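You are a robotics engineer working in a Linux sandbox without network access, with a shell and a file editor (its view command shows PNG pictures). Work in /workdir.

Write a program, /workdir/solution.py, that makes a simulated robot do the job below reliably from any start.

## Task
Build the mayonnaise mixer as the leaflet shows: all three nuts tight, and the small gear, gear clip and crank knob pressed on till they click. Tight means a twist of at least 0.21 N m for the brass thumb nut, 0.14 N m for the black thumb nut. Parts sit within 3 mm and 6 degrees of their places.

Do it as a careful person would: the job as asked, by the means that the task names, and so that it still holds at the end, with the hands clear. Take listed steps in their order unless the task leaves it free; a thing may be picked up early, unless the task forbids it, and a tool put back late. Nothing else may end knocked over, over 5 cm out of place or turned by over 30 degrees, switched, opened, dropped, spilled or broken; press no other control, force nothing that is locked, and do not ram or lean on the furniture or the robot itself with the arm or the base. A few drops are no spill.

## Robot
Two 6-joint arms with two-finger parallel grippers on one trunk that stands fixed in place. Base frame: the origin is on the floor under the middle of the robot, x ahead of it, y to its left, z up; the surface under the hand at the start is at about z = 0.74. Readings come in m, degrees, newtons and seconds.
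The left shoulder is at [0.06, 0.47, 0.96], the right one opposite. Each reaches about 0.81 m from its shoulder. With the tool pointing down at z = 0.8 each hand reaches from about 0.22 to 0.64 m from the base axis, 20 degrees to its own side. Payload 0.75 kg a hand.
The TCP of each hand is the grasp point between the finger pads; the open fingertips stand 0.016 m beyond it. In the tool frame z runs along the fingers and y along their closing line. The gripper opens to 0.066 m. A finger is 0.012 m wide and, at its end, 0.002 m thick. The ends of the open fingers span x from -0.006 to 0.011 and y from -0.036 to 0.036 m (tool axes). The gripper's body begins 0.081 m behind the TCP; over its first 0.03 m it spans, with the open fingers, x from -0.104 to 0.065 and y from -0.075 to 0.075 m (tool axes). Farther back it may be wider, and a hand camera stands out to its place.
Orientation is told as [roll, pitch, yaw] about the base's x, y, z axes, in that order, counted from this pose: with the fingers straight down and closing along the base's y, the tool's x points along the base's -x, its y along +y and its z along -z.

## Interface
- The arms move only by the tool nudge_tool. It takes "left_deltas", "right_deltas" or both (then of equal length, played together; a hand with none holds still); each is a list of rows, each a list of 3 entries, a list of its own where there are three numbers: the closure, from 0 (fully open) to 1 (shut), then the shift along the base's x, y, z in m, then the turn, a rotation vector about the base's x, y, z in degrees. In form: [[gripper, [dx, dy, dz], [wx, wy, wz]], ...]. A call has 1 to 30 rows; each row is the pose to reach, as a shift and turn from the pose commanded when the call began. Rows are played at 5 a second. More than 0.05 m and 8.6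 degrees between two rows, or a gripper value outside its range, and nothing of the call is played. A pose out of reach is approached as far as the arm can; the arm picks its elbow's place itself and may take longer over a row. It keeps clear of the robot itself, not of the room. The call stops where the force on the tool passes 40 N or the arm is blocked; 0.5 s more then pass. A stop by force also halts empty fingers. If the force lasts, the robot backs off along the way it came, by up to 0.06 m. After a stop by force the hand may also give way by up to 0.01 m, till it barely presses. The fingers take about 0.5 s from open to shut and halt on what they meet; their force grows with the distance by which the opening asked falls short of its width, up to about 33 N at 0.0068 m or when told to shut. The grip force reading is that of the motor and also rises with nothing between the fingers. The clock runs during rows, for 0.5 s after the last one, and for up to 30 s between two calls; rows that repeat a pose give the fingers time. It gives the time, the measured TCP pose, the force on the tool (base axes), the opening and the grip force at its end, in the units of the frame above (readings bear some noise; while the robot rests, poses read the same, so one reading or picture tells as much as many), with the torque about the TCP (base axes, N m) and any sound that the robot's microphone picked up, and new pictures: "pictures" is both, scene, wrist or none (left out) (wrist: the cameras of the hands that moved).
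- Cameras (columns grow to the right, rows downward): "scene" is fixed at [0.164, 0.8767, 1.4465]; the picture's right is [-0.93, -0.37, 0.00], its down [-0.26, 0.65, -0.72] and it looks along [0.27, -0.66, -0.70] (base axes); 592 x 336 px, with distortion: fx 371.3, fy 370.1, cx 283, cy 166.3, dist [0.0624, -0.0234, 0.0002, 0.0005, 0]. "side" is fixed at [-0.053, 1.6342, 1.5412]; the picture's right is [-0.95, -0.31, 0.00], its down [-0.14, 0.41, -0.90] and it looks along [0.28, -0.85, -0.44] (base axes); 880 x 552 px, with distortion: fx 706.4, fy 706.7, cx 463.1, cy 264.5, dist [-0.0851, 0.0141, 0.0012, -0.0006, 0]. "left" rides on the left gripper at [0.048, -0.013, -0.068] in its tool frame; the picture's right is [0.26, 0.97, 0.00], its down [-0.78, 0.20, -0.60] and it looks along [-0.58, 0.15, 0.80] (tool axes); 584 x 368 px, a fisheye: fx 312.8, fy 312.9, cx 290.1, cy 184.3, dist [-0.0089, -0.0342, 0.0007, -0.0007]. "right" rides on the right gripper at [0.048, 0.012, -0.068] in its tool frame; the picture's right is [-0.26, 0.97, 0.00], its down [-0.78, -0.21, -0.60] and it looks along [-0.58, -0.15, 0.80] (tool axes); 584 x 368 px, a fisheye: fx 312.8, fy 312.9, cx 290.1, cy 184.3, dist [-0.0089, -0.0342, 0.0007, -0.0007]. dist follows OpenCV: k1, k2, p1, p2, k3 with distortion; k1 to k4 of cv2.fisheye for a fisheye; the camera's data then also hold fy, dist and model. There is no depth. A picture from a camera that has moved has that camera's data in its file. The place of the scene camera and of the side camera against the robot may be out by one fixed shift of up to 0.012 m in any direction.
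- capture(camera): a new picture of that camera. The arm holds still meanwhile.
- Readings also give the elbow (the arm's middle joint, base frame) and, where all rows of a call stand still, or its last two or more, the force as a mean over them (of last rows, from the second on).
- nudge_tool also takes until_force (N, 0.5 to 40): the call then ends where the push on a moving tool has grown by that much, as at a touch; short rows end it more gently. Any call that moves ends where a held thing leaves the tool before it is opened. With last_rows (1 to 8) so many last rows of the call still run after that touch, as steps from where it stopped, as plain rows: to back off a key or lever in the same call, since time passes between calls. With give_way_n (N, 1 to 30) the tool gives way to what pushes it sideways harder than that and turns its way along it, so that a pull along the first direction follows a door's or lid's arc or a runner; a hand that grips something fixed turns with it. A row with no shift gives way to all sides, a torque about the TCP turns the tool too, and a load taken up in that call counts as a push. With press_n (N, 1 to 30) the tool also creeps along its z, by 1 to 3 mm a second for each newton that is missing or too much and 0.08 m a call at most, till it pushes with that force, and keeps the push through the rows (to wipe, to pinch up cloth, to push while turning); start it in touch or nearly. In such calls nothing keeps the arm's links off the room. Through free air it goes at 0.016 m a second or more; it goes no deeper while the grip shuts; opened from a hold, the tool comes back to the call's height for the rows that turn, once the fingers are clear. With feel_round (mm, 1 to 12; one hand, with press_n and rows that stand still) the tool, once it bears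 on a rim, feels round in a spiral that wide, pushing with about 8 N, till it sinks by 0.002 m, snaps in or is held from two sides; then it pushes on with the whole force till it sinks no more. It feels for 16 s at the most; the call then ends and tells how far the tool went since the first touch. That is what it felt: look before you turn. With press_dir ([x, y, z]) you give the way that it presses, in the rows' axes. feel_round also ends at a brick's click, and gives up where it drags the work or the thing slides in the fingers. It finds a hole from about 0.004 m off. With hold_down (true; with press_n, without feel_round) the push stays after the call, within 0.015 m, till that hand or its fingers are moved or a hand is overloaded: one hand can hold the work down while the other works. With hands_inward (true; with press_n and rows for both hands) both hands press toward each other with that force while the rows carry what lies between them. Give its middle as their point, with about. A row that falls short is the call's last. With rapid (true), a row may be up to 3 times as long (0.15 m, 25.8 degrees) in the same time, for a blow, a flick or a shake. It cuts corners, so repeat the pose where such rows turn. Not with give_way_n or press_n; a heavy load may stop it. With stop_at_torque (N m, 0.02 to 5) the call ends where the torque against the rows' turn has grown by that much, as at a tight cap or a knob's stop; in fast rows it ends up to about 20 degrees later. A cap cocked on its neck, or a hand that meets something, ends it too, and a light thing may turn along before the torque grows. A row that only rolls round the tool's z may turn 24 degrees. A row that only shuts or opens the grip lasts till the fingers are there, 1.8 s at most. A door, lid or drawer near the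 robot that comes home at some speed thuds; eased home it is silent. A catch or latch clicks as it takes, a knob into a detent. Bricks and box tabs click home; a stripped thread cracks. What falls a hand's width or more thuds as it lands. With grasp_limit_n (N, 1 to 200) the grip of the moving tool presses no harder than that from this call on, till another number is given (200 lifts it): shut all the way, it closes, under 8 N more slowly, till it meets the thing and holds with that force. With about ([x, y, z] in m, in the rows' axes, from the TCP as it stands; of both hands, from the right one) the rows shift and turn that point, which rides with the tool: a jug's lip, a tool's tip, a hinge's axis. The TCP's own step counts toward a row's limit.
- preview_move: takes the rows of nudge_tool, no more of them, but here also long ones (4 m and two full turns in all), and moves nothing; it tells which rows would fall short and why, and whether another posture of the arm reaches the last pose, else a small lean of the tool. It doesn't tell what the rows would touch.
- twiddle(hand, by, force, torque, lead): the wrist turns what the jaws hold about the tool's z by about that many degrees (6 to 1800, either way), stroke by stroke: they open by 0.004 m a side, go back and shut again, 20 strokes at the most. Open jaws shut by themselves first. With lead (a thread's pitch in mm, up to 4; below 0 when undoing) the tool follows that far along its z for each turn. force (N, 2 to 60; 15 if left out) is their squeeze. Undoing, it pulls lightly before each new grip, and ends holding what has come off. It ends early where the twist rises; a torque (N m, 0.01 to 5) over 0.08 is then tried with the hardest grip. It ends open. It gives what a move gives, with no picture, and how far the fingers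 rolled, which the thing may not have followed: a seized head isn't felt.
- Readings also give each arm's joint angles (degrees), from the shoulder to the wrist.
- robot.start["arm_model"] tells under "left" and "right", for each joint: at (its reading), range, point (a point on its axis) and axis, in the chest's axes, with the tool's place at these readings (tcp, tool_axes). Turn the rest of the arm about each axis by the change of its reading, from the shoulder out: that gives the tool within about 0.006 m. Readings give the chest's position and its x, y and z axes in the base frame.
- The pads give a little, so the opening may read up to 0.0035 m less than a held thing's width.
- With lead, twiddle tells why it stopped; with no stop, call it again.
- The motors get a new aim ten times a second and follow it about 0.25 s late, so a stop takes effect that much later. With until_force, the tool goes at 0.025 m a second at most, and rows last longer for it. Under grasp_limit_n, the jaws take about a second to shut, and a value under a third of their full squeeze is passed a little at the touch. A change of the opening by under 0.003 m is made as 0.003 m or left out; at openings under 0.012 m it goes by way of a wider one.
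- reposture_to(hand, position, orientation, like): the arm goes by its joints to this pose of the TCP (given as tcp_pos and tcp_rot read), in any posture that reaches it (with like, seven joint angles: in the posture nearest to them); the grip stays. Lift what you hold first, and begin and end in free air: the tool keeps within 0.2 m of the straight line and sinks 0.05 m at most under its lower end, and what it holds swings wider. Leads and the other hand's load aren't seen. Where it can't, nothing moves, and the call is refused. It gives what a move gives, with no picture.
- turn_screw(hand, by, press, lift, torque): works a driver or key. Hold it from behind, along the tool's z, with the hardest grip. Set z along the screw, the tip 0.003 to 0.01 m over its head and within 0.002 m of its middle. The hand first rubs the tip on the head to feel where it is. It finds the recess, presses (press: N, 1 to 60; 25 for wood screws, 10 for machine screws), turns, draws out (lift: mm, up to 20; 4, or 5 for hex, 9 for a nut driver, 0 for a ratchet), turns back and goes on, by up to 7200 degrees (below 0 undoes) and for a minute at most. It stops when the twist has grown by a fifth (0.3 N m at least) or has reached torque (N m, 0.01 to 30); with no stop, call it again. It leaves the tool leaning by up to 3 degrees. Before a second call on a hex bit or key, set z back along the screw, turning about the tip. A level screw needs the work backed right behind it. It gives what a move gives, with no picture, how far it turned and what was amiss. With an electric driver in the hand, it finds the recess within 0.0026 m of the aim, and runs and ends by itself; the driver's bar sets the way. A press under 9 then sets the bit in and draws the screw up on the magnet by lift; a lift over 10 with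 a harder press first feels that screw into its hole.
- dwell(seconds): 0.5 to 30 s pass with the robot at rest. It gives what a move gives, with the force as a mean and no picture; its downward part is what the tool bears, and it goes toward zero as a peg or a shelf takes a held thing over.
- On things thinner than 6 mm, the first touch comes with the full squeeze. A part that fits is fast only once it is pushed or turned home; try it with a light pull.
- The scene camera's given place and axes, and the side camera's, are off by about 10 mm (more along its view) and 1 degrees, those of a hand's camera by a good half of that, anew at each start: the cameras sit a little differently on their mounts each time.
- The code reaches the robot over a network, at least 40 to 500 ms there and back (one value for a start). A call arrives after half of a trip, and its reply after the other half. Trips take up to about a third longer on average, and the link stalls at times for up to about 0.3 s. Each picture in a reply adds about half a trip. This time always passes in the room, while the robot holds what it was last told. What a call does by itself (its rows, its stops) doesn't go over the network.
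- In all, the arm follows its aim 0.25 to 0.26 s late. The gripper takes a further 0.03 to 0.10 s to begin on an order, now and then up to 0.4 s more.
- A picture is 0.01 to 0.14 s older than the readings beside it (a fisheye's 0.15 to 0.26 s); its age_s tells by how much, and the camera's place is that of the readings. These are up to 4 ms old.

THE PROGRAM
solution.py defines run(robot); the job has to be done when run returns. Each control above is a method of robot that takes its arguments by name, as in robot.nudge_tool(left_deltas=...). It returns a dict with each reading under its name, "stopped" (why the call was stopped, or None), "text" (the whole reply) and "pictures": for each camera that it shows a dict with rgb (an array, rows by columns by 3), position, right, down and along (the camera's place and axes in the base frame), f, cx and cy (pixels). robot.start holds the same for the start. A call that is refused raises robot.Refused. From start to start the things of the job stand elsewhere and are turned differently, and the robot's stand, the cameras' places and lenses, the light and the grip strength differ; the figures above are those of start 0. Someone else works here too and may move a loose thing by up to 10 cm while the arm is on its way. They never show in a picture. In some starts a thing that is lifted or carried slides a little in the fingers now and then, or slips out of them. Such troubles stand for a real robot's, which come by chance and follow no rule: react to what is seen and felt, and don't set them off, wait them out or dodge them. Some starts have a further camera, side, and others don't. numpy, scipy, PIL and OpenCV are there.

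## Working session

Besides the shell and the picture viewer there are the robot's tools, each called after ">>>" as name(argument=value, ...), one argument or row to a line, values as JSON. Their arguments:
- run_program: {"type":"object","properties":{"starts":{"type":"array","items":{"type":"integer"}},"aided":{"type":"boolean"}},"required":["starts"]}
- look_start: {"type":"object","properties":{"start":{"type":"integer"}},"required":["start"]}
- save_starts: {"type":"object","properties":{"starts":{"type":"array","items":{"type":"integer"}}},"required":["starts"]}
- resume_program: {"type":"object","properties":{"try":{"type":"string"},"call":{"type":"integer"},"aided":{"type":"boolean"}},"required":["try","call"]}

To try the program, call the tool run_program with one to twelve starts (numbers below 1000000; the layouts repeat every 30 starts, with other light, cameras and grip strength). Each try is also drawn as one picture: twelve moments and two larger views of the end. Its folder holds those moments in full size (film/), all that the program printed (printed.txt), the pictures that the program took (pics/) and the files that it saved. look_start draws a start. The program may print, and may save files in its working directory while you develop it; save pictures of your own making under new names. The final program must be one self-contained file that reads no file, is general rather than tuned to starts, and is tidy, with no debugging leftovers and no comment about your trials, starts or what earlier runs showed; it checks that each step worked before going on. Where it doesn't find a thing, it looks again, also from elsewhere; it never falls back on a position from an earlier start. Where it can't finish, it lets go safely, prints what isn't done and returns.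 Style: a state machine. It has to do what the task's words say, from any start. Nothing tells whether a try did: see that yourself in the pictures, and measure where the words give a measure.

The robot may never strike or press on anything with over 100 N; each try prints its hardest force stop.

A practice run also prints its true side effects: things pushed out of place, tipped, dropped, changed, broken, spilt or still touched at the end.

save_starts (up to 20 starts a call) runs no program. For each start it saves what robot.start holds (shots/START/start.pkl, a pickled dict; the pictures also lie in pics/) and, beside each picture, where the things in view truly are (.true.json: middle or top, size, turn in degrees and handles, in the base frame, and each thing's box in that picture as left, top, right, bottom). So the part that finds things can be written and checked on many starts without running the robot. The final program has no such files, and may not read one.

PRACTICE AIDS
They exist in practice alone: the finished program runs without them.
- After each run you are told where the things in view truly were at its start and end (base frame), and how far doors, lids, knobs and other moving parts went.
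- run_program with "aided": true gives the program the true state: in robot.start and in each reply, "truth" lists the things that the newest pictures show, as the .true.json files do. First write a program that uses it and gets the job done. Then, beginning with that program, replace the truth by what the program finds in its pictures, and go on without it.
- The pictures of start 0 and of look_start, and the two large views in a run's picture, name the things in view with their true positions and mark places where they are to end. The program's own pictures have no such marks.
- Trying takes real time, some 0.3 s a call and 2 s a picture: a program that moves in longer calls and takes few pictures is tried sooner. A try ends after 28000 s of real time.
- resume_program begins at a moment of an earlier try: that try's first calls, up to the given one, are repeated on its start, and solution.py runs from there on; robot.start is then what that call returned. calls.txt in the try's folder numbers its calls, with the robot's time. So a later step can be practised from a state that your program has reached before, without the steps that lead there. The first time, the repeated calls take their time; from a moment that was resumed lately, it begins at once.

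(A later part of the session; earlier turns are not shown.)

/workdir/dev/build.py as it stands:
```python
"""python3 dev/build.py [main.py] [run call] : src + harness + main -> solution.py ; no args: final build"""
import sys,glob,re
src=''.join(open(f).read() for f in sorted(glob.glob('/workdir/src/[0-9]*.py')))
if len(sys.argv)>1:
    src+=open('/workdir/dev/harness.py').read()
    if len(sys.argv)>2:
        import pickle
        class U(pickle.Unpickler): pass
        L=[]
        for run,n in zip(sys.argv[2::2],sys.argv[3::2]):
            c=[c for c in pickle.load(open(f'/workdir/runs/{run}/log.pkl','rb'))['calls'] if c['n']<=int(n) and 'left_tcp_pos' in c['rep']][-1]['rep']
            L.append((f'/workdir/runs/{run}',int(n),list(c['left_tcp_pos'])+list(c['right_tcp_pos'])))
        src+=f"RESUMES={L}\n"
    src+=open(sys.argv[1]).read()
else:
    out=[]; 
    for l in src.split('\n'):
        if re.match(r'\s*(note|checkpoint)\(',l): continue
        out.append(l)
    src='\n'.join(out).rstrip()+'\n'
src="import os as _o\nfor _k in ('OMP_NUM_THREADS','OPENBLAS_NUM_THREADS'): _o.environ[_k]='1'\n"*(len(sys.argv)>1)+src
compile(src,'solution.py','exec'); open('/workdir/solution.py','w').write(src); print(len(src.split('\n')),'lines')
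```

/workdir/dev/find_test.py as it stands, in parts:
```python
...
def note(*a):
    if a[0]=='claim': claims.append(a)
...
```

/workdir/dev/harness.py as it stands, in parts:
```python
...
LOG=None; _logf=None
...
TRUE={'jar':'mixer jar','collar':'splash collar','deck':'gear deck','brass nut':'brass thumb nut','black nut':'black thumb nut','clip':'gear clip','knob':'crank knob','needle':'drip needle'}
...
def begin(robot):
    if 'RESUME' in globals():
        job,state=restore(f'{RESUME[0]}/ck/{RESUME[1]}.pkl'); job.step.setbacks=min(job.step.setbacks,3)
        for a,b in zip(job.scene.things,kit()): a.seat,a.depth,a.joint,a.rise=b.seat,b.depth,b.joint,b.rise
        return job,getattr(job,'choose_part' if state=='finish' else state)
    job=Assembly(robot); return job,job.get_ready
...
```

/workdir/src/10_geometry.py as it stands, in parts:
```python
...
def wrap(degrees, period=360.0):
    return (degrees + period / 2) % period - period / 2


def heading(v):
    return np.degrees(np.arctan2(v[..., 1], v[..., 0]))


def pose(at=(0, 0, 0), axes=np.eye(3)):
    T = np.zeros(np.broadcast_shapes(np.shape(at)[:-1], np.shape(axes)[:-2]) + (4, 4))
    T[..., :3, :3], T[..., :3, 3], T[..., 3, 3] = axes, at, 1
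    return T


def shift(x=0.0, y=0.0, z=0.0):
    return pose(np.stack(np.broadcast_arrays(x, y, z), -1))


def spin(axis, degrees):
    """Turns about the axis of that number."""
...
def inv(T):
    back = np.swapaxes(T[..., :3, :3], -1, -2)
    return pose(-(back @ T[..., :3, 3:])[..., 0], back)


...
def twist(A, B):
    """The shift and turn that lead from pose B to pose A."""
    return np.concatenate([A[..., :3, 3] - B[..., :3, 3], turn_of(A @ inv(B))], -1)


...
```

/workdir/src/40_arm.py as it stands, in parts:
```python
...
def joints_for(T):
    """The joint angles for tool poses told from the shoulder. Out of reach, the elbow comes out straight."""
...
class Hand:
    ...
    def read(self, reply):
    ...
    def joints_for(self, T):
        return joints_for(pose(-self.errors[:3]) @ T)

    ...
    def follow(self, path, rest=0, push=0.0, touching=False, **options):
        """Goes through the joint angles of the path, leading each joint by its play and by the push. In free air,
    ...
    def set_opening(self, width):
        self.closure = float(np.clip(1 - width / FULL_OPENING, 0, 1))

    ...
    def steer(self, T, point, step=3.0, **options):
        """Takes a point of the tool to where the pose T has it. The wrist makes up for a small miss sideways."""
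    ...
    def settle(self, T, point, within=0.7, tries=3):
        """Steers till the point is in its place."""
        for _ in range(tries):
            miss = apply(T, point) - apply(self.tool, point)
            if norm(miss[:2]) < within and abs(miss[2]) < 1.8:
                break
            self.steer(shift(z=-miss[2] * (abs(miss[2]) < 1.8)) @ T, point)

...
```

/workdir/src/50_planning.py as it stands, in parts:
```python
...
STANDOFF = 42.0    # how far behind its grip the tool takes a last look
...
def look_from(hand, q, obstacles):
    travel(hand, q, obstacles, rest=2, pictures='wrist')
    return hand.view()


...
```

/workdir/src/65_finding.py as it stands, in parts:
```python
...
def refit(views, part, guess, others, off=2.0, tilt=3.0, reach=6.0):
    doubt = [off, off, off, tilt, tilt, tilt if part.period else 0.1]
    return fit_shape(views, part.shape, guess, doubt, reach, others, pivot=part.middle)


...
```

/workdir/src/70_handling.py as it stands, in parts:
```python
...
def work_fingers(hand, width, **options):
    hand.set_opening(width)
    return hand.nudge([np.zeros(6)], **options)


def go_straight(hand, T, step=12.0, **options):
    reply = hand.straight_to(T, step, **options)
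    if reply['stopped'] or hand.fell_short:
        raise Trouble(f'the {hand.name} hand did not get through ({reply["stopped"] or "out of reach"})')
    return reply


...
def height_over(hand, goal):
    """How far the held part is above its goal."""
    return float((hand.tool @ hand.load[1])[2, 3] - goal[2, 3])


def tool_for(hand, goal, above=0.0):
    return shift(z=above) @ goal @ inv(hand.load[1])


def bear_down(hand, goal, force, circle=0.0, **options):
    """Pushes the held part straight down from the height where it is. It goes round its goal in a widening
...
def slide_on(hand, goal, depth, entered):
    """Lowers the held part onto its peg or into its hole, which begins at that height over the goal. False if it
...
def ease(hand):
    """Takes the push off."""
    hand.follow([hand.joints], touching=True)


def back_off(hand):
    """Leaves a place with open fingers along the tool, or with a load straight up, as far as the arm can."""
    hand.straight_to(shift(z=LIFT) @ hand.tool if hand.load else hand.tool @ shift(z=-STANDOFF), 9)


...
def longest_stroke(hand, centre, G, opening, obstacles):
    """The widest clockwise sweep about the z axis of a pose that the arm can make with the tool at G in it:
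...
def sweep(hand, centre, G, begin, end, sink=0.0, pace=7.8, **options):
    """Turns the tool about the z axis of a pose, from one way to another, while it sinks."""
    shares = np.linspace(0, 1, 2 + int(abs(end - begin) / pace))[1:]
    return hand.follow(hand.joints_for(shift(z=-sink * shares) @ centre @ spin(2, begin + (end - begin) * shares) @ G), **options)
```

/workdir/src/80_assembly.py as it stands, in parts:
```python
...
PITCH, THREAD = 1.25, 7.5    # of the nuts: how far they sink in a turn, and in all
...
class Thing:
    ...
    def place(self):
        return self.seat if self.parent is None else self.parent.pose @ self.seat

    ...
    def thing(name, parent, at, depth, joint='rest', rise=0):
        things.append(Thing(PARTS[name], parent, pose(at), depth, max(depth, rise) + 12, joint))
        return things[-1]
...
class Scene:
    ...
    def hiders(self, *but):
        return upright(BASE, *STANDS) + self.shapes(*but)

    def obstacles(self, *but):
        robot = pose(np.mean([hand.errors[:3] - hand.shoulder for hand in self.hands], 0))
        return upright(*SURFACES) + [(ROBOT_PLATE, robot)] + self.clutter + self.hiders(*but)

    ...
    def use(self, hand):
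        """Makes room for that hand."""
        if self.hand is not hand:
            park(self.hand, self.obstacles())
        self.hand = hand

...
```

```bash
cd /workdir && for s in 49 56 57; do echo "== $s"; awk '/STATE look_at_part knob/{c++} c>=1' runs/021_start$s/log.txt | sed 's/ cpu[0-9]*//' | grep -v 'STATE' | head -$([ $s = 56 ] && echo 36 || echo 24) | cut -c1-150; done
```

```text
== 49
[832 1978s] spot knob 0.63 479 [-3.77 -4.99 -0.6 ] 85.53 -0.57
[832 1978s] plan left inf least 4.27 lean 0 [ 0.  0. 42.] 37
[832 1978s] stopover 9.03 ('left', 84, array([-117.,  232.,    8.]), np.float64(85.0))
[835 1994s] last look 0.53 229 [-0.09  0.27 -0.51  0.4   0.71 -0.08]
[840 2000s] gripped 15.7 17 [-0.13  0.6  -0.82 -0.26  0.1  -0.1 ] 32.1
[841 2002s] in hand 0.56 182 15.7 [ 0.12  0.23 -0.17 -0.03  2.48 -0.57]
[844 2014s] in hand 0.5 182 15.7 [-0.04 -0.08 -0.03  0.    0.05 -0.  ]
[846 2018s] put down [ 0.05 -0.5   0.15  0.06  0.14 -0.14]
[851 2028s] spot knob 0.58 439 [ 0.25  1.07 -1.29] 85.12 -1.08
[851 2028s] spot needle 0.17 251 [-14.41 -12.32   0.41] 86.36 0.58
[851 2028s] plan left 3.53 least 3.0 lean -52 [ 0.  0. 42.] 37
[853 2038s] last look 0.51 206 [-0.54 -0.58 -2.26 -0.16  0.22  1.25]
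[858 2044s] gripped 21.4 23 [-0.17  0.47  0.81 -0.18 -0.72 -0.11] 32.1
[859 2047s] in hand 0.57 166 21.4 [ 1.22  0.56 -3.    0.37 -0.07 -0.86]
[861 2054s] in hand 0.58 166 21.4 [ 0.83 -0.42 -0.99 -0.27 -2.45  0.63]
[861 2054s] parent 0.71 64 [ 1.44  0.88 -0.68  0.19  0.3   0.05]
[864 2058s] aimed [ 0.68  0.06 15.65 -0.43  0.23  0.35]
[865 2060s] entering 0 -5.46 [-0.29  0.76]
[866 2061s] seating 3 [-0.5   0.84  0.95 -0.19  0.15 -0.01]
[867 2063s] seating 6 [ 0.12  0.49  0.65 -0.4   0.01 -0.  ]
[868 2065s] press 9.0 [ 0.47  0.17  0.66 -0.44 -0.14  0.12] {}
[869 2067s] press 13.0 [-0.12  0.65  0.37 -0.11 -0.03  0.08] {}
[870 2069s] press 17.0 [-0.7   1.33  0.15 -0.07  0.08 -0.09] {}
[871 2072s] press 21.0 [-1.28  1.99  0.03 -0.74  0.12  0.02] {}
== 56
[610 1542s] spot knob 0.56 435 [1.88 0.49 6.11] 0.45 0.78
[610 1542s] plan right 2.54 least 2.2 lean -28 [ 0.  0. 42.] 37
[611 1549s] last look 0.67 222 [ 0.99  0.98  1.72 -0.44  0.01 -0.  ]
[614 1554s] gripped 21.5 23 [-0.18 -0.14  0.15 -0.12 -0.28  0.16] 33.4
[615 1556s] in hand 0.61 187 21.5 [-0.17  0.27 -0.9   0.01 -0.35 -0.02]
[617 1562s] in hand 0.66 187 21.5 [ 0.2  -0.23 -0.06 -0.31 -0.24  0.29]
[617 1562s] parent 0.69 168 [-0.27  0.76  0.18 -0.12  0.11  0.07]
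[618 1563s] aimed [-0.   -0.44 14.91  0.51  0.11 -0.04]
[619 1565s] entering 0 -4.19 [ 0.36 -0.35]
[620 1566s] seating 3 [ 0.35 -0.42  0.53  0.53  0.16 -0.09]
[621 1569s] press 9.0 [ 1.32  0.26  0.56  0.72 -0.11  0.01] {}
[622 1571s] press 13.0 [ 0.95 -0.42  0.52  0.66  0.18  0.29] {}
[623 1573s] press 17.0 [ 0.63 -0.7   0.53  0.9   0.39  0.43] {}
[624 1576s] press 21.0 [ 0.54 -0.75  0.73  1.2   0.57  0.4 ] {}
[625 1578s] press 25.0 [ 0.34 -0.66  0.72  1.4   0.84  0.39] {}
[626 1580s] press 29.0 [-0.26  0.25  0.19  1.78  1.14  0.62] {}
[632 1593s] tray 0.68 298 [-1.01 -0.37 -1.13 -0.05  0.03 -0.32]
[632 1593s] CHECK knob 0.65 377 [ 1.66  1.3  -1.2 ] 1.43 TRUE [ 65   0 154] z [128 180] tilt 0
[633 1600s] top right 20.0 0.55 [ 0.53  0.25  0.64 -0.17 -0.13 -0.  ]
[639 1609s] press 5 [-0.68 -0.17  4.73 -0.21 -0.44  0.09] {}
[640 1611s] press 12 [-0.19 -0.    4.75 -0.17 -0.75  0.11] {}
[641 1614s] press 18 [-0.32 -0.02  4.78 -0.36 -0.78  0.17] {}
[642 1616s] press 24 [ 0.29  0.61  4.72 -0.28 -1.32  0.28] {}
[643 1618s] press 30 [-0.12  0.25  4.73 -0.48 -1.32  0.16] {}
[644 1620s] press 35 [-0.54  0.62  4.79 -0.52 -1.45 -0.09] {'stopped': 'stopped in row 6 (right hand): the force on the tool passed its limit ', 'stop
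[646 1623s] SETBACK the knob did not click
[648 1630s] tray 0.47 184 [ 5.49  0.11 -0.32 -0.22  0.13 -0.51]
[648 1630s] CHECK knob 0.22 325 [-0.04  3.71 -1.19] 0.78 TRUE [ 65   0 154] z [128 180] tilt 0
[648 1630s] SETBACK the knob is not in its place
[650 1638s] tray 0.62 202 [ 0.7  -0.57 -0.46  0.01  0.07  0.42]
[650 1638s] CHECK knob 0.39 266 [-0.59  2.22 -1.11] 2.86 TRUE [ 65   0 154] z [128 180] tilt 0
[651 1642s] top right 20.0 0.58 [-3.39  0.38  0.32 -0.04 -0.06  0.  ]
[654 1648s] press 5 [ 0.16 -0.78  4.77  0.18 -0.8  -0.14] {'stops so far': '1, the hardest at 40 N'}
[655 1650s] press 12 [-0.37 -0.4   5.1   0.33 -0.97 -0.31] {'stops so far': '1, the hardest at 40 N'}
[656 1652s] press 18 [-1.82 -0.37  4.95  0.24 -1.24 -0.36] {'stops so far': '1, the hardest at 40 N'}
[657 1654s] press 24 [-2.27 -0.58  4.76 -0.01 -1.81 -0.41] {'stops so far': '1, the hardest at 40 N'}
== 57
[603 1558s] spot knob 0.57 425 [ -1.05 -10.28   8.39] 0.94 0.16
[603 1558s] plan right 2.14 least 2.02 lean -20 [ 0.  0. 42.] 37
[605 1566s] last look 0.63 203 [ 0.78  0.64 -0.49 -0.33 -0.34 -0.  ]
[609 1571s] gripped 21.4 23 [-0.16  0.34 -0.99  0.3  -0.08  0.09] 33.2
[610 1573s] in hand 0.62 178 21.4 [-0.84  0.44 -1.02  0.93  0.16 -0.61]
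[612 1579s] in hand 0.62 177 21.4 [ 1.69  0.06  2.39 -0.87 -0.46  0.57]
[612 1579s] parent 0.7 223 [ 0.18 -1.14 -0.45 -0.13  0.1   0.02]
[613 1580s] aimed [ 0.13 -0.57 14.84  0.66  0.1   0.07]
[614 1582s] entering 0 -4.45 [0.74 0.05]
[615 1583s] seating 3 [ 0.94  0.3  -0.02  0.95 -0.02 -0.01]
[616 1585s] press 9.0 [ 0.96  0.06 -0.39  1.11  0.26 -0.68] {}
[617 1587s] press 13.0 [ 0.53 -0.49 -0.75  1.16  0.52 -1.28] {}
[618 1589s] press 17.0 [ 0.49 -0.45 -0.91  1.18  0.66 -1.42] {}
[619 1592s] press 21.0 [ 0.35 -0.41 -1.08  1.2   0.79 -1.48] {}
[620 1594s] press 25.0 [ 0.43 -0.52 -1.25  1.19  0.9  -1.63] {}
[621 1596s] press 29.0 [ 0.38 -0.47 -2.03  1.28  1.03 -1.61] {}
[622 1598s] press 33.0 [ 0.16 -0.42 -3.63  1.36  1.07 -1.74] {}
[628 1610s] tray 0.67 175 [ 1.99 -1.63 -2.08 -0.07  0.21  1.36]
[628 1610s] CHECK knob 0.67 382 [-0.07 -0.11 -0.24] 0.09 TRUE [ 85 -26 154] z [128 180] tilt 0
[629 1615s] top right 10.0 0.64 [-1.26 -0.54  0.21 -0.16  0.25 -0.  ]
[635 1623s] press 5 [-0.85 -2.08  0.98 -0.71  0.75 -0.52] {}
[636 1626s] press 12 [-1.04 -2.21  0.7  -0.4   0.49 -0.67] {}
[637 1628s] press 18 [-1.07 -2.22  0.54 -0.07  0.33 -0.87] {}
[638 1630s] press 24 [-0.87 -2.18  0.3   0.13  0.18 -1.16] {}
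```

```bash
cd /workdir && python3 - <<'EOF'
import pickle,re
for s in (49,52,53,55,56,57):
    L=pickle.load(open(f'/workdir/runs/021_start{s}/log.pkl','rb'))['calls']
    st=[(int(m[0]),m[1]) for m in re.findall(r'\[(\d+) .*?STATE (.*)',open(f'/workdir/runs/021_start{s}/log.txt').read())]
    print(s,[(c['n'],c['rep']['heard'],[b for a,b in st if a<c['n']][-1]) for c in L if c['rep'].get('heard')])
    for c in L[::-1]:
        t=[t for t in c['rep'].get('truth',[]) if t['name']=='crank knob']
        if t: print(t[0]); break
EOF
awk '/STATE look_at_part knob/{c++} c>=1' runs/021_start49/log.txt | sed 's/ cpu[0-9]*//' | grep -v STATE | sed -n 25,45p | cut -c1-150
```

```text
49 [(384, 'snap', 'press_part small gear'), (433, 'snap', 'press_part clip')]
{'name': 'crank knob', 'centre': [0.546, -0.038, 0.906], 'size': [0.023, 0.023, 0.052], 'yaw': 113.0, 'tilt': 0, 'foot_top_z': [0.88, 0.932]}
52 [(322, 'snap', 'press_part small gear'), (368, 'snap', 'press_part clip')]
{'name': 'crank knob', 'centre': [0.335, -0.011, 0.762], 'size': [0.023, 0.023, 0.052], 'yaw': 87.0, 'tilt': 84, 'foot_top_z': [0.745, 0.78]}
53 [(382, 'snap', 'press_part small gear')]
{'name': 'crank knob', 'centre': [0.34, -0.037, 0.781], 'size': [0.023, 0.023, 0.052], 'yaw': -90.0, 'tilt': 0, 'foot_top_z': [0.755, 0.807]}
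55 [(370, 'snap', 'press_part small gear'), (414, 'snap', 'press_part clip')]
{'name': 'crank knob', 'centre': [0.342, 0.063, 0.781], 'size': [0.023, 0.023, 0.052], 'yaw': -90.0, 'tilt': 0, 'foot_top_z': [0.755, 0.807]}
56 [(376, 'snap', 'press_part small gear'), (422, 'snap', 'press_part clip')]
{'name': 'crank knob', 'centre': [0.531, -0.051, 0.906], 'size': [0.023, 0.023, 0.052], 'yaw': -78.0, 'tilt': 0, 'foot_top_z': [0.88, 0.932]}
57 [(424, 'snap', 'press_part small gear'), (470, 'snap', 'press_part clip')]
{'name': 'crank knob', 'centre': [0.5, -0.078, 0.906], 'size': [0.023, 0.023, 0.052], 'yaw': -83.0, 'tilt': 0, 'foot_top_z': [0.88, 0.932]}
[872 2074s] press 25.0 [-5.19  4.96 -9.71 -0.51  0.72 -0.17] {}
[878 2088s] tray 0.69 288 [ 1.95 -0.67 -0.15  0.06  0.18  0.07]
[878 2088s] CHECK knob 0.66 381 [-0.58  3.75 -0.43] 0.54 TRUE [ 81 -36 154] z [128 180] tilt 0
[878 2088s] SETBACK the knob is not in its place
[880 2093s] tray 0.81 109 [ 0.95  0.11 -0.21  0.06  0.02  0.5 ]
[880 2093s] CHECK knob 0.65 372 [ 0.55  3.32 -0.97] 0.24 TRUE [ 81 -36 154] z [128 180] tilt 0
[880 2093s] SETBACK the knob is not in its place
[882 2100s] spot knob 0.0 241 [   3.11   -6.66 -134.45] 97.41 6.37
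[882 2100s] SETBACK the knob is not where it was
[910 2184s] claim knob 0.3 [-130.5   629.48    3.29] True
[910 2184s] claim knob 0.28 [-55.19 550.09   3.72] False
[910 2184s] claim knob 0.28 [-127.65  699.15   -0.31] False
[910 2184s] claim knob 0.22 [-205.98 -419.23    6.89] False
[913 2205s] spot knob 0.18 449 [ 2.2  11.32  0.57] 70.87 -0.87
[913 2205s] SETBACK the knob is not where it was
[917 2215s] claim knob 0.28 [-57.34 564.53   6.02] True
[917 2215s] claim knob 0.2 [-114.85  667.48    2.72] False
[919 2224s] spot knob 0.11 461 [-7.3   0.84 -7.39] 101.55 -4.95
[919 2224s] SETBACK the knob is not where it was
[923 2234s] claim knob 0.35 [-82.33 382.51  18.45] True
[923 2234s] claim knob 0.28 [ 70.86 410.04   6.24] False
```

```bash
cd /workdir && ls start0/pics; python3 -c "
import cv2
im=cv2.imread('runs/021_start56/film.png'); print(im.shape)"; ls runs/021_start56/film | head -20
```

```text
000_left.json
000_left.png
000_right.json
000_right.png
000_scene.json
000_scene.png
000_side.json
000_side.png
(1000, 1280, 3)
00_0s.png
01_53s.png
02_107s.png
03_203s.png
04_313s.png
05_488s.png
06_674s.png
07_879s.png
08_1082s.png
09_1333s.png
10_1644s.png
11_1933s.png
```

```bash
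cd /workdir && awk '/STATE fit_part middle gear/{c++} c>=1' runs/021_start53/log.txt | sed 's/ cpu[0-9]*//' | grep -v STATE | head -44 | cut -c1-130; grep -h ' press ' runs/021_start{49,52,55,56,57}/log.txt | sed 's/ cpu[0-9]*//' | grep -B1 snap | cut -c1-100;  python3 - <<'EOF'
import pickle,re
for s,ns in ((56,range(620,627)),(57,range(615,623)),(53,range(424,432))):
    L=pickle.load(open(f'/workdir/runs/021_start{s}/log.pkl','rb'))['calls']
    print(s,[(c['n'],c['rep'].get('right_mean force') or c['rep'].get('right_contact_force')) for c in L if c['n'] in ns])
EOF
```

```text
[399 1019s] aimed [-0.14 -0.49 22.08 -0.1  -0.41  0.22]
[400 1021s] entering 0 -3.86 [-0.49 -0.17]
[401 1023s] seating 3 [-0.3   0.04  1.21  0.3  -0.73  0.37]
[402 1024s] seating 6 [ 0.05  0.42  0.5   0.28 -0.96  0.44]
[407 1033s] tray 0.67 209 [ 4.03  0.8  -0.97  0.31  0.12 -0.01]
[407 1033s] CHECK middle gear 0.79 326 [-2.78 -0.37  0.73] 0.53 TRUE [ 31   1 123] z [118 128] tilt 0
[409 1044s] spot clip 0.75 366 [-0.29  0.22 -0.94] 0.68 -1.04
[409 1044s] spot black nut 0.51 359 [ 0.33  1.79 -1.66] 1.06 -1.81
[409 1044s] plan right 3.66 least 3.47 lean -10 [0.  0.  8.5] 31
[410 1049s] last look 0.36 182 [ 0.18 -0.6  -1.44 -0.49 -0.41 -0.  ]
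[413 1053s] gripped 16.0 17 [-0.54 -0.03  0.81 -0.03  0.06 -0.13] 28.6
[414 1055s] in hand 0.44 122 16.0 [ 0.27  0.16 -1.09  0.23 -0.15 -0.07]
[416 1061s] in hand 0.67 122 16.0 [ 0.04 -0.07  0.08 -0.16  0.44  0.05]
[416 1061s] parent 0.77 125 [-2.65 -0.73 -0.49  0.01  0.4  -0.21]
[419 1065s] aimed [-0.44 -0.51 10.92 -0.96  0.25 -0.08]
[420 1066s] entering 0 -2.11 [-0.11  0.78]
[421 1068s] entering 2 -5.97 [-0.24 -0.12]
[421 1068s] seating 3 [-0.24 -0.12  2.03 -1.09  0.21  0.09]
[422 1069s] seating 6 [ 0.73  0.54  1.8  -0.92 -0.04  0.09]
[423 1072s] press 9.0 [ 0.34  0.3   1.62 -1.06 -0.04  0.16] {}
[424 1074s] press 13.0 [ 0.22 -0.15  1.73 -1.18 -0.01  0.26] {}
[425 1076s] press 17.0 [ 0.21 -0.15  1.7  -0.97 -0.25  0.45] {}
[426 1078s] press 21.0 [ 0.08 -0.28  1.57 -0.77 -0.47  0.53] {}
[427 1080s] press 25.0 [-0.12 -0.04 -0.26 -0.64 -0.54  0.68] {}
[428 1082s] press 29.0 [-0.13 -0.16 -0.46 -0.72 -0.48  0.87] {}
[434 1093s] tray 0.65 182 [ 0.41 -1.76 -0.44 -0.1  -0.14  0.08]
[434 1093s] CHECK clip 0.71 290 [-2.4   2.22 -0.41] 0.34 TRUE [ 31   1 137] z [130 144] tilt 0
[434 1093s] SETBACK the clip is not in its place
[436 1098s] tray 0.75 239 [-2.84  1.38  0.   -0.37  0.26 -0.51]
[436 1098s] CHECK clip 0.7 290 [0.07 0.43 0.14] 0.24 TRUE [ 31   1 137] z [130 144] tilt 0
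[437 1104s] top right 10.0 0.73 [ 0.43  0.08  0.39  0.03 -0.01  0.  ]
[443 1112s] press 5 [ 0.29 -0.86  1.07  1.01  0.56 -0.47] {}
[444 1114s] press 12 [-0.42 -1.22 -0.03  1.15  0.65 -0.59] {}
[445 1116s] press 18 [-0.39 -1.41 -0.05  1.49  0.82 -0.62] {}
[446 1118s] press 24 [-0.38 -1.5  -0.14  1.88  0.75 -0.78] {}
[447 1120s] press 30 [-0.15 -1.37 -0.33  2.28  0.61 -0.88] {}
[448 1122s] press 35 [-0.2  -1.29 -0.34  2.6   0.74 -1.04] {}
[450 1125s] SETBACK the clip did not click
[452 1130s] tray 0.75 164 [ 2.15  0.53 -1.17  0.05  0.1   0.63]
[452 1130s] CHECK clip 0.69 130 [-1.35  0.18  0.25] 0.75 TRUE [ 31   1 137] z [130 144] tilt 0
[453 1133s] top right 10.0 0.72 [-0.48 -0.76  0.31  0.14 -0.18 -0.  ]
[457 1139s] press 5 [-0.91 -0.31  1.11 -0.55 -0.19 -0.01] {}
[458 1141s] press 12 [-1.54 -1.11 -0.2  -0.65 -0.2   0.24] {}
[459 1144s] press 18 [-1.3  -1.12 -0.38 -0.51 -0.46  0.52] {}
[383 1024s] press 17.0 [-0.76  0.06  0.5  -0.65 -1.34  0.57] {}
[384 1027s] press 21.0 [-0.34 -0.21 -0.38 -0.81 -1.51  0.6 ] {'heard': 'snap'}
[432 1130s] press 9.0 [ 0.58  0.8   0.37 -0.62  0.3  -0.37] {}
[433 1132s] press 13.0 [ 1.17  0.64 -0.52 -0.78  0.05 -0.24] {'heard': 'snap'}
--
[321 870s] press 21.0 [-0.44  0.15  1.24 -0.89 -0.9   0.18] {}
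[322 872s] press 25.0 [-0.01  0.25  0.42 -0.74 -1.21  0.2 ] {'heard': 'snap'}
--
[367 968s] press 17.0 [ 0.25 -0.11  1.47  0.54 -0.38 -0.64] {}
[368 970s] press 21.0 [ 0.52 -0.27  0.76  0.84 -0.44 -0.78] {'heard': 'snap'}
--
[369 970s] press 21.0 [-1.47 -0.85  0.6   0.24  0.59  0.05] {}
[370 972s] press 25.0 [-1.02 -1.29 -0.6   0.09  0.41  0.17] {'heard': 'snap'}
--
[413 1066s] press 13.0 [ 1.3  -0.18  0.73  0.62  0.15  0.1 ] {}
[414 1068s] press 17.0 [ 1.59 -0.41 -0.37  0.56  0.22  0.19] {'heard': 'snap'}
--
[375 1032s] press 13.0 [ 0.15 -0.55  0.83 -0.4   0.02  0.12] {}
[376 1034s] press 17.0 [-0.17 -0.21 -0.15 -0.35  0.12  0.12] {'heard': 'snap'}
--
[421 1139s] press 17.0 [ 0.59 -0.29  1.61  0.12  1.42 -0.54] {}
[422 1141s] press 21.0 [ 0.78  0.09  0.79  0.5   1.48 -0.71] {'heard': 'snap'}
--
[423 1153s] press 13.0 [-0.88 -0.21  0.56  0.1  -0.36  0.43] {}
[424 1155s] press 17.0 [-0.44  0.19 -0.55  0.34 -0.61  0.47] {'heard': 'snap'}
--
[469 1246s] press 17.0 [ 0.33  0.5   0.42  0.64  1.87 -0.53] {}
[470 1248s] press 21.0 [ 0.53  1.05 -0.89  0.77  1.89 -0.66] {'heard': 'snap'}
56 [(620, [0.7, 1.1, 3.1]), (621, [-2.29, -1.17, 10.33]), (622, [-1.17, -0.5, 12.04]), (623, [1.13, 1.58, 16.56]), (624, [5.03, 4.73, 22.33]), (625, [5.7, 6.01, 25.4]), (626, [5.15, 5.12, 26.82])]
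57 [(615, [1.2, 2.2, 5.0]), (616, [0.23, 0.02, 9.57]), (617, [0.78, 0.92, 14.13]), (618, [3.27, 3.39, 18.4]), (619, [0.26, 0.12, 19.96]), (620, [0.07, 0.11, 23.47]), (621, [5.52, 5.62, 29.01]), (622, [8.32, 7.5, 31.81])]
53 [(424, [-0.59, -1.08, 14.03]), (425, [6.49, 4.9, 17.79]), (426, [1.08, 0.31, 18.56]), (427, [8.64, 6.15, 23.98]), (428, [7.04, 5.24, 26.44]), (429, [-1.7, -1.7, 2.9]), (430, [-5.0, -5.2, 2.6]), (431, [2.56, 1.3, 4.99])]
```

```bash
cd /workdir && python3 - <<'EOF'
import pickle,re
for s,name in ((53,'gear clip'),(52,'gear clip'),(56,'crank knob'),(57,'crank knob'),(56,'large gear'),(53,'middle gear'),(53,'small gear')):
    L=pickle.load(open(f'/workdir/runs/021_start{s}/log.pkl','rb'))['calls']; last=None; out=[]
    for c in L:
        for t in c['rep'].get('truth',[]):
            if t['name']==name and t['centre'][2]>0.86:
                k=(t['centre'],t['foot_top_z'],t['tilt'],t['yaw'])
                if k!=last: out.append(f"{c['n']}:{[round(1000*a) for a in t['centre']]}{[round(1000*a)-752 for a in t['foot_top_z']]}t{t['tilt']}y{t['yaw']:.0f}")
                last=k
    print(s,name,*out[:12])
EOF
awk '/STATE press_top clip/{c++} c>=2' runs/021_start53/log.txt | sed 's/ cpu[0-9]*//' | grep -v STATE | head -14 | cut -c1-130; python3 -c "
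import json; d=json.load(open('/workdir/shots/0/pics/000_scene.true.json')); print(d.keys()); print([ (k,v) for k,v in d.items() if k!='things'])"
```

```text
53 gear clip 415:[500, -102, 920][161, 175]t1y0 416:[497, -100, 905][146, 160]t1y0 417:[495, -101, 898][139, 154]t1y0 418:[495, -101, 898][139, 153]t1y0 419:[496, -102, 898][138, 153]t1y0 420:[496, -101, 893][134, 148]t1y0 421:[496, -102, 889][130, 144]t2y0 422:[496, -101, 889][130, 144]t1y0 423:[496, -101, 889][129, 144]t1y0 427:[496, -101, 889][129, 144]t0y0 428:[496, -102, 888][129, 143]t1y1 429:[496, -102, 889][130, 144]t1y1
52 gear clip 357:[497, -102, 918][158, 173]t1y-15 358:[498, -101, 905][146, 160]t1y-15 359:[496, -100, 899][140, 154]t1y-14 360:[497, -103, 897][138, 152]t1y-15 361:[496, -101, 896][137, 152]t1y-15 362:[497, -100, 894][135, 149]t0y-15 363:[497, -102, 890][131, 145]t1y-15 364:[497, -101, 889][130, 144]t1y-15 366:[497, -101, 889][130, 144]t0y-15 368:[497, -101, 888][129, 143]t0y-15
56 crank knob 616:[530, -53, 940][162, 214]t0y-78 617:[529, -53, 927][149, 201]t1y-77 618:[530, -53, 920][142, 195]t1y-77 619:[530, -52, 913][135, 187]t1y-78 620:[530, -52, 906][128, 180]t1y-78 621:[531, -52, 906][128, 180]t1y-77 622:[530, -52, 906][128, 180]t1y-77 624:[530, -53, 906][128, 180]t1y-77 626:[530, -52, 906][128, 180]t0y-76 636:[530, -52, 906][128, 180]t1y-77 637:[530, -52, 906][128, 180]t0y-77 638:[530, -52, 906][128, 180]t1y-77
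57 crank knob 611:[496, -77, 939][161, 213]t1y-80 612:[498, -78, 926][147, 200]t1y-80 613:[499, -80, 921][143, 195]t0y-80 614:[499, -79, 913][135, 187]t1y-80 615:[499, -79, 906][128, 180]t1y-80 617:[499, -80, 906][127, 180]t1y-81 620:[499, -80, 906][127, 180]t2y-81 623:[499, -80, 906][128, 180]t2y-81 624:[500, -80, 906][127, 180]t2y-81 625:[500, -79, 906][128, 180]t1y-81 626:[500, -78, 906][128, 180]t0y-81 630:[500, -78, 906][128, 180]t1y-81
56 large gear 439:[558, -55, 937][173, 197]t0y-90 440:[558, -54, 922][158, 181]t0y-90 441:[559, -54, 915][151, 175]t1y-90 442:[559, -52, 909][145, 168]t0y-90 443:[559, -51, 882][117, 143]t2y-91 444:[559, -52, 882][118, 141]t0y-91 445:[559, -52, 882][118, 141]t0y-92 446:[559, -52, 881][118, 141]t0y-92 447:[558, -52, 881][118, 141]t0y-92 461:[559, -52, 881][118, 141]t0y-92 538:[559, -53, 881][118, 141]t0y-92 567:[558, -53, 881][118, 141]t0y-92
53 middle gear 397:[495, -101, 916][159, 169]t1y-33 398:[494, -101, 903][146, 156]t1y-33 399:[496, -102, 896][139, 150]t1y-33 400:[495, -101, 889][131, 142]t1y-33 401:[496, -101, 876][118, 129]t1y-33 402:[496, -101, 875][118, 128]t0y-33 432:[496, -101, 875][118, 128]t0y-32
53 small gear 374:[464, -102, 921][158, 180]t2y54 375:[463, -101, 908][145, 167]t2y54 376:[463, -101, 900][136, 159]t3y54 377:[464, -101, 892][128, 151]t3y54 378:[464, -101, 882][119, 142]t3y54 379:[463, -101, 882][119, 142]t3y55 380:[463, -102, 882][119, 141]t1y55 382:[463, -102, 881][118, 140]t1y56 383:[464, -102, 881][118, 140]t1y56 385:[463, -101, 881][118, 140]t1y56 401:[463, -101, 881][118, 140]t1y65 402:[463, -101, 881][118, 140]t0y65
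[453 1133s] top right 10.0 0.72 [-0.48 -0.76  0.31  0.14 -0.18 -0.  ]
[457 1139s] press 5 [-0.91 -0.31  1.11 -0.55 -0.19 -0.01] {}
[458 1141s] press 12 [-1.54 -1.11 -0.2  -0.65 -0.2   0.24] {}
[459 1144s] press 18 [-1.3  -1.12 -0.38 -0.51 -0.46  0.52] {}
[460 1146s] press 24 [-1.24 -1.07 -0.47 -0.42 -0.7   0.63] {}
[461 1148s] press 30 [-0.69 -0.82 -0.95 -0.27 -0.94  0.72] {}
[462 1150s] press 35 [-0.84 -0.87 -0.96 -0.19 -0.85  0.83] {}
[464 1153s] SETBACK the clip did not click
[466 1158s] tray 0.61 178 [ 1.08 -1.88 -1.61 -0.1  -0.04  0.52]
[466 1158s] CHECK clip 0.69 128 [-3.74  0.94 -0.14] 0.07 TRUE [ 31   1 135] z [128 142] tilt 0
[466 1158s] SETBACK the clip is not in its place
[468 1165s] spot clip 0.0 155 [ 0.97  0.43 -0.84] 1.43 126.81
[468 1165s] SETBACK the clip is not where it was
[472 1177s] SETBACK the clip is not to be seen
dict_keys(['time_s', 'things'])
[('time_s', 0.0)]
```

View /workdir/runs/021_start56/film.png

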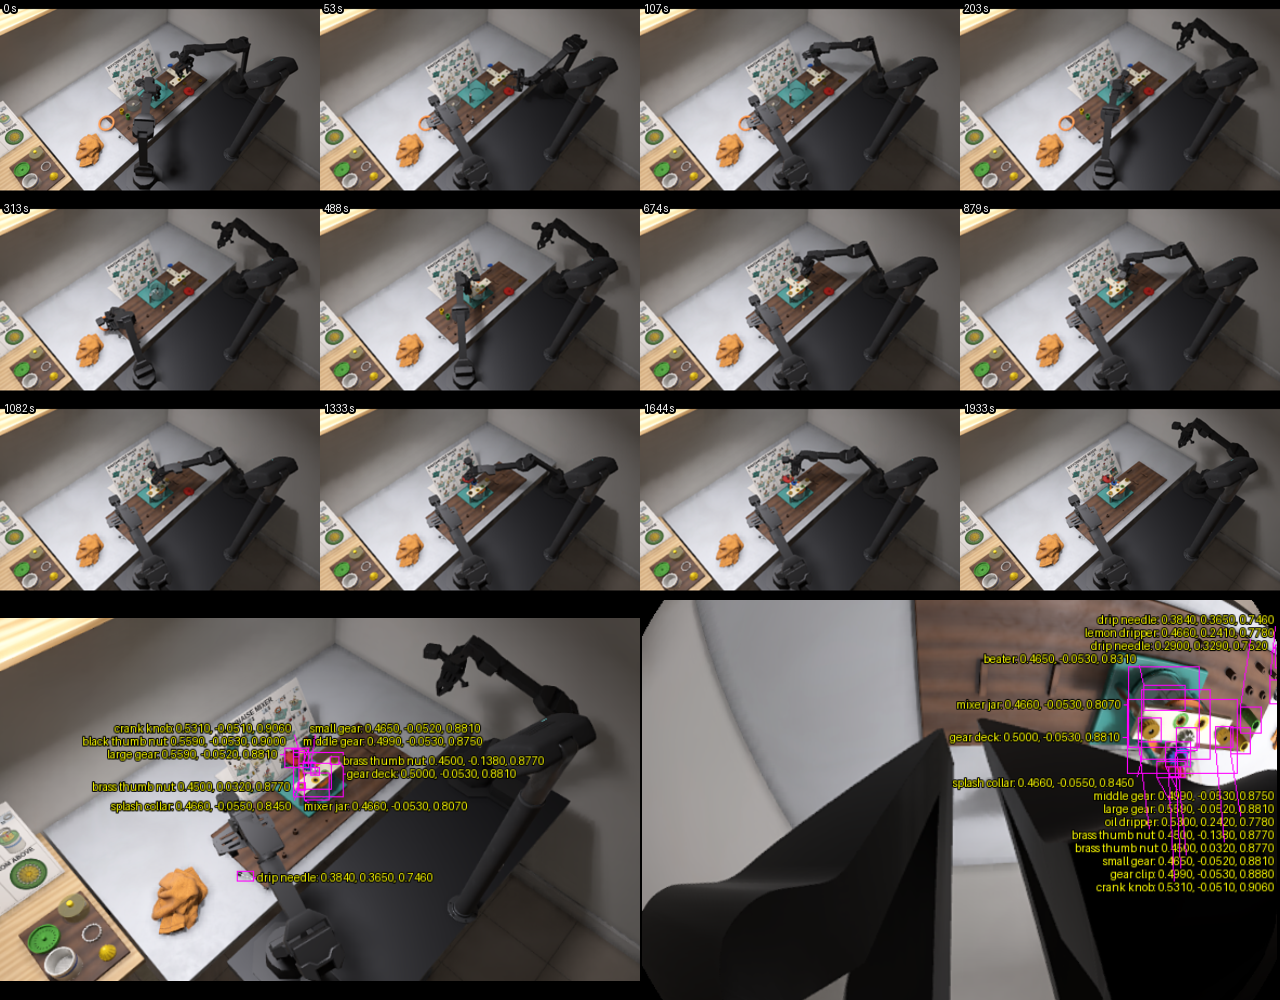

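```bash
cd /workdir && grep -h 'STATE turn_nut\|STATE fit_part knob\|STATE plan_move large' runs/021_start5{6,7}/log.txt | cut -c1-60; cat > dev/m2.py <<'EOF'
def tr(name):
    return [([round(1000*a) for a in t['centre']],[round(1000*a)-752 for a in t['foot_top_z']],t['tilt'],t['yaw']) for t in LOG.truth[name]]
def main(robot):
    job,state=begin(robot); scene=job.scene; hand=job.hand; thing=job.thing
    F=lambda: hand.reply[hand.name+'_contact_force']
    if thing.part.name=='knob':
        slide_on(hand,job.goal,thing.depth,8); tip=hand.load[1][:3,3]
        def go(h):
            hand.steer(tool_for(hand,job.goal,h),tip,1.0,touching=True); note('at',h,height_over(hand,job.goal),F(),tr('crank knob'),hand.reply.get('heard'))
        for h in (4,2.5,1.5,0.5,-0.5,1.5,4,0): go(h)
        for f in (4,8,14,20,26):
            bear_down(hand,job.goal,f,rest=3); note('press',f,height_over(hand,job.goal),F(),tr('crank knob'),hand.reply.get('heard'))
        ease(hand)
        for f in (-3,-6,-9):
            bear_down(hand,job.goal,f,rest=3); note('pull',f,height_over(hand,job.goal),F(),tr('crank knob'),hand.reply.get('heard'))
        ease(hand); return
    part=thing.part; obstacles, centre = scene.obstacles(thing), thing.pose
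    hand, grip, (b, length) = max(((hand, grip, longest_stroke(hand, centre, grip.pose, grip.opening, obstacles))
             for hand in scene.hands for grip in part.grips if grip.opening > grip.width + 10 and abs(grip.lean) < 80),
            key=lambda way: way[2][1] - 60 * way[1].cost + 20 * (way[0] is job.hand))
    scene.use(hand); hand.set_opening(grip.opening)
    view = look_from(hand, hand.joints_for(centre @ spin(2, b) @ grip.pose @ shift(z=-STANDOFF)), scene.obstacles())
    fit = refit([view], part, centre, scene.hiders(thing), 1.0, 0.5); centre = pose((*fit.pose[:2, 3], centre[2, 3]), centre[:3, :3])
    go_straight(hand, centre @ spin(2, b) @ grip.pose, 6)
    def take(a):
        hand.settle(centre @ spin(2, a) @ grip.pose, (0, 0, 10), 1.2, 2); work_fingers(hand, 0, grasp_limit_n=200)
    while thing.turned<2130:
        take(b); st=min(length,2131-thing.turned); sweep(hand, centre, grip.pose, b, b-st, PITCH*st/360, touching=True); thing.turned+=st
        centre[2, 3] = thing.place[2, 3] + max(THREAD - PITCH * thing.turned / 360, 0)
        work_fingers(hand, grip.opening); sweep(hand, centre, grip.pose, b-st, b, pace=16, rapid=True)
    def step(a):
        r=hand.follow(hand.joints_for(centre @ spin(2,a) @ grip.pose)[None],touching=True)
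        note('tw',b-a,wrap(b-heading((inv(centre) @ hand.tool @ inv(grip.pose))[:3, 0])),r[hand.name+'_torque'][2],twist(hand.tool, centre @ spin(2,a) @ grip.pose)[:2],[t[3] for t in tr(TRUE[part.name])],r.get('heard') or '')
        return r[hand.name+'_torque'][2]
    take(b); note('grip',hand.squeeze,grip.lean); a=b; n=0
    while b-a<length-4 and n<7:
        a-=2.5; n+=step(a)>0.25 or n>0
    work_fingers(hand, grip.opening); sweep(hand, centre, grip.pose, a, b, pace=16, rapid=True); take(b)
    for k in range(1,9): step(b-1.5*k)
    work_fingers(hand, grip.opening); take(b-12); note('back')
    for k in range(1,12): step(b-12+1.0*k)
    work_fingers(hand, grip.opening); back_off(hand)
EOF
```

```text
[154 454s cpu53] STATE turn_nut brass nut
[243 693s cpu55] STATE turn_nut brass nut
[338 945s cpu56] STATE turn_nut brass nut
[430 1160s cpu63] STATE plan_move large gear
[467 1244s cpu65] STATE turn_nut black nut
[617 1562s cpu67] STATE fit_part knob
[185 571s cpu69] STATE turn_nut brass nut
[290 829s cpu70] STATE turn_nut brass nut
[335 926s cpu73] STATE turn_nut brass nut
[478 1266s cpu79] STATE plan_move large gear
[514 1343s cpu81] STATE turn_nut black nut
[612 1579s cpu84] STATE fit_part knob
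```

```bash
cd /workdir && python3 dev/build.py dev/m2.py 021_start56 617 021_start57 514 021_start56 243
```

```text
2185 lines
```

>>> resume_program(
  try="runs/021_start56",
  call=617,
  aided=true,
)

```text
start 56: the program ran to its end; ended at 1597 s after 20 calls; force stops 0; side effects: mixer knob is still touched; picture: runs/022_start56/film.png
truly, at the start (base frame, m): mixer jar middle [0.525, 0.138, 0.789], turned -90.0 degrees; beater middle [0.314, 0.148, 0.808], turned -1.0 degrees; splash collar middle [0.548, 0.371, 0.755], turned 154.0 degrees; gear deck middle [0.505, -0.302, 0.785], turned -90.0 degrees; middle gear middle [0.613, -0.359, 0.751], turned 31.0 degrees; large gear middle [0.319, -0.251, 0.763], turned 179.0 degrees; oil dripper middle [0.53, 0.242, 0.778], turned -67.0 degrees; drip needle middle [0.293, 0.328, 0.754], turned -48.0 degrees; lemon dripper middle [0.466, 0.241, 0.778], turned -134.0 degrees; drip needle middle [0.384, 0.365, 0.746], turned -68.0 degrees; brass thumb nut middle [0.322, -0.39, 0.759], turned -47.0 degrees; brass thumb nut middle [0.393, -0.285, 0.759], turned 98.0 degrees; small gear middle [0.624, -0.299, 0.75], turned -11.0 degrees; gear clip middle [0.365, -0.127, 0.759], turned 0.0 degrees; black thumb nut middle [0.344, -0.075, 0.759], turned 92.0 degrees; crank knob middle [0.34, 0.013, 0.781], turned -90.0 degrees
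truly, at the end (base frame, m): mixer jar middle [0.465, -0.054, 0.807], turned -151.0 degrees; beater middle [0.465, -0.053, 0.831], turned -33.0 degrees; splash collar middle [0.466, -0.055, 0.845], turned 50.0 degrees; gear deck middle [0.5, -0.053, 0.881], turned -90.0 degrees; middle gear middle [0.498, -0.054, 0.875], turned 31.0 degrees; large gear middle [0.559, -0.053, 0.881], turned -92.0 degrees; oil dripper middle [0.53, 0.242, 0.778], turned -67.0 degrees; drip needle middle [0.29, 0.329, 0.752], turned -34.0 degrees; lemon dripper middle [0.466, 0.241, 0.778], turned -134.0 degrees; drip needle middle [0.384, 0.365, 0.746], turned -68.0 degrees; brass thumb nut middle [0.45, -0.138, 0.877], turned -66.0 degrees; brass thumb nut middle [0.45, 0.032, 0.877], turned -168.0 degrees; small gear middle [0.465, -0.052, 0.881], turned 29.0 degrees; gear clip middle [0.498, -0.053, 0.888], turned 60.0 degrees; black thumb nut middle [0.559, -0.053, 0.9], turned 150.0 degrees; crank knob middle [0.531, -0.053, 0.906], turned -77.0 degrees
```

>>> resume_program(
  try="runs/021_start57",
  call=514,
  aided=true,
)

```text
start 57: the program ran to its end; ended at 1535 s after 106 calls; force stops 0; side effects: none; picture: runs/023_start57/film.png
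truly, at the start (base frame, m): mixer jar middle [0.509, 0.154, 0.789], turned -39.0 degrees; beater middle [0.335, 0.128, 0.808], turned -90.0 degrees; splash collar middle [0.475, 0.356, 0.757], turned -8.0 degrees; gear deck middle [0.455, -0.302, 0.785], turned -90.0 degrees; middle gear middle [0.496, -0.254, 0.757], turned -79.0 degrees; large gear middle [0.271, -0.319, 0.763], turned -96.0 degrees; oil dripper middle [0.298, 0.325, 0.778], turned 172.0 degrees; drip needle middle [0.444, 0.25, 0.758], turned 176.0 degrees; lemon dripper middle [0.386, 0.277, 0.766], turned -24.0 degrees; drip needle middle [0.231, 0.372, 0.77], turned 31.0 degrees; brass thumb nut middle [0.336, -0.447, 0.759], turned -1.0 degrees; brass thumb nut middle [0.407, -0.46, 0.754], turned -27.0 degrees; small gear middle [0.576, -0.315, 0.75], turned -123.0 degrees; gear clip middle [0.306, -0.137, 0.759], turned -106.0 degrees; black thumb nut middle [0.29, -0.052, 0.759], turned -90.0 degrees; crank knob middle [0.29, 0.013, 0.781], turned -90.0 degrees
truly, at the end (base frame, m): mixer jar middle [0.415, -0.051, 0.807], turned -104.0 degrees; beater middle [0.415, -0.051, 0.831], turned -161.0 degrees; splash collar middle [0.414, -0.051, 0.845], turned -91.0 degrees; gear deck middle [0.45, -0.052, 0.881], turned -90.0 degrees; middle gear middle [0.448, -0.053, 0.875], turned -83.0 degrees; large gear middle [0.508, -0.052, 0.881], turned -91.0 degrees; oil dripper middle [0.298, 0.325, 0.778], turned 172.0 degrees; drip needle middle [0.444, 0.25, 0.758], turned 176.0 degrees; lemon dripper middle [0.386, 0.277, 0.766], turned -24.0 degrees; drip needle middle [0.231, 0.372, 0.77], turned 31.0 degrees; brass thumb nut middle [0.4, 0.033, 0.877], turned -103.0 degrees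; brass thumb nut middle [0.4, -0.137, 0.877], turned 66.0 degrees; small gear middle [0.415, -0.051, 0.881], turned -76.0 degrees; gear clip middle [0.448, -0.052, 0.888], turned -31.0 degrees; black thumb nut middle [0.509, -0.052, 0.9], turned -35.0 degrees; crank knob middle [0.29, 0.013, 0.781], turned -90.0 degrees
```

```bash
cd /workdir; for d in $(ls -d runs/02[2-9]*); do echo $d; sed 's/ cpu[0-9]*//; s/^\[[0-9]* [0-9]*s\] //' $d/log.txt | cut -c1-130; done
```

```text
runs/022_start56
aimed [ 0.23 -0.62 15.22  0.53  0.08 -0.06]
entering 0 -4.39 [ 0.24 -0.46]
at 4 2.22 [1.2, 1.7, 1.9] [([530, -53, 908], [130, 182], 1, -78.0)] None
at 2.5 0.92 [2.4, 2.6, 2.4] [([530, -53, 906], [128, 181], 1, -78.0)] None
at 1.5 0.52 [-2.0, -1.7, 2.0] [([530, -53, 906], [128, 180], 1, -78.0)] None
at 0.5 0.53 [-4.2, -4.2, 3.3] [([530, -53, 906], [128, 180], 1, -78.0)] None
at -0.5 0.64 [0.7, 1.4, 5.9] [([531, -52, 906], [128, 180], 1, -78.0)] None
at 1.5 1.76 [0.6, 2.4, -4.1] [([530, -52, 908], [129, 182], 1, -78.0)] None
at 4 5.81 [0.5, 1.8, -4.1] [([530, -52, 911], [133, 186], 1, -78.0)] None
at 0 0.55 [0.1, 2.0, 3.0] [([531, -52, 906], [128, 180], 1, -77.0)] None
press 4 0.56 [-0.7, 1.6, 5.7] [([531, -52, 906], [128, 180], 1, -77.0)] None
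press 8 0.65 [-3.2, -2.3, 9.5] [([530, -53, 906], [128, 180], 1, -77.0)] None
press 14 0.77 [3.7, 3.4, 15.3] [([530, -53, 906], [128, 181], 2, -77.0)] None
press 20 0.69 [5.5, 6.0, 20.9] [([530, -53, 906], [128, 181], 2, -77.0)] None
press 26 0.6 [2.4, 3.4, 24.9] [([530, -53, 906], [128, 181], 2, -77.0)] None
pull -3 1.18 [1.8, 1.8, 2.7] [([532, -52, 907], [128, 181], 2, -77.0)] None
pull -6 2.84 [3.5, 3.2, 0.7] [([532, -51, 909], [130, 183], 2, -77.0)] None
pull -9 3.41 [-1.3, -1.0, -2.1] [([532, -52, 909], [131, 184], 2, -77.0)] None
runs/023_start57
grip 32.9 -28
tw 2.5 2.52 0.28 [-1.29  0.98] [-29.0] 
tw 5.0 4.8 0.28 [-1.5   0.77] [-31.0] 
tw 7.5 7.2 0.34 [-1.58  0.69] [-33.0] 
tw 10.0 9.72 0.33 [-1.63  0.58] [-36.0] 
tw 12.5 12.2 0.37 [-1.66  0.53] [-38.0] 
tw 15.0 14.49 0.37 [-1.69  0.52] [-40.0] 
tw 17.5 17.14 0.38 [-1.8   0.31] [-43.0] 
tw 1.5 0.66 0.31 [-0.32  0.6 ] [-43.0] 
tw 3.0 1.94 0.42 [-1.18  0.61] [-45.0] 
tw 4.5 3.46 0.47 [-1.33  0.61] [-45.0] 
tw 6.0 4.9 0.45 [-1.37  0.88] [-45.0] 
tw 7.5 6.51 0.42 [-1.5   0.97] [-45.0] 
tw 9.0 8.01 0.4 [-1.49  1.25] [-45.0] 
tw 10.5 9.7 0.38 [-1.72  1.41] [-45.0] 
tw 12.0 11.18 0.33 [-1.7   1.57] [-45.0] 
back
tw 11.0 11.1 -0.32 [-1.46  0.26] [-44.0] 
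tw 10.0 10.37 -0.32 [-1.3   0.48] [-44.0] 
tw 9.0 9.1 -0.36 [-1.28  0.51] [-42.0] 
tw 8.0 8.31 -0.34 [-1.24  0.46] [-42.0] 
tw 7.0 7.15 -0.33 [-1.37  0.3 ] [-40.0] 
tw 6.0 6.04 -0.32 [-1.33  0.39] [-39.0] 
tw 5.0 5.15 -0.31 [-1.37  0.41] [-38.0] 
tw 4.0 4.22 -0.35 [-1.23  0.6 ] [-37.0] 
tw 3.0 3.13 -0.33 [-0.67  0.69] [-36.0] 
tw 2.0 2.14 -0.31 [-0.28  0.51] [-35.0] 
tw 1.0 1.29 -0.32 [-0.03  0.36] [-35.0] 
```

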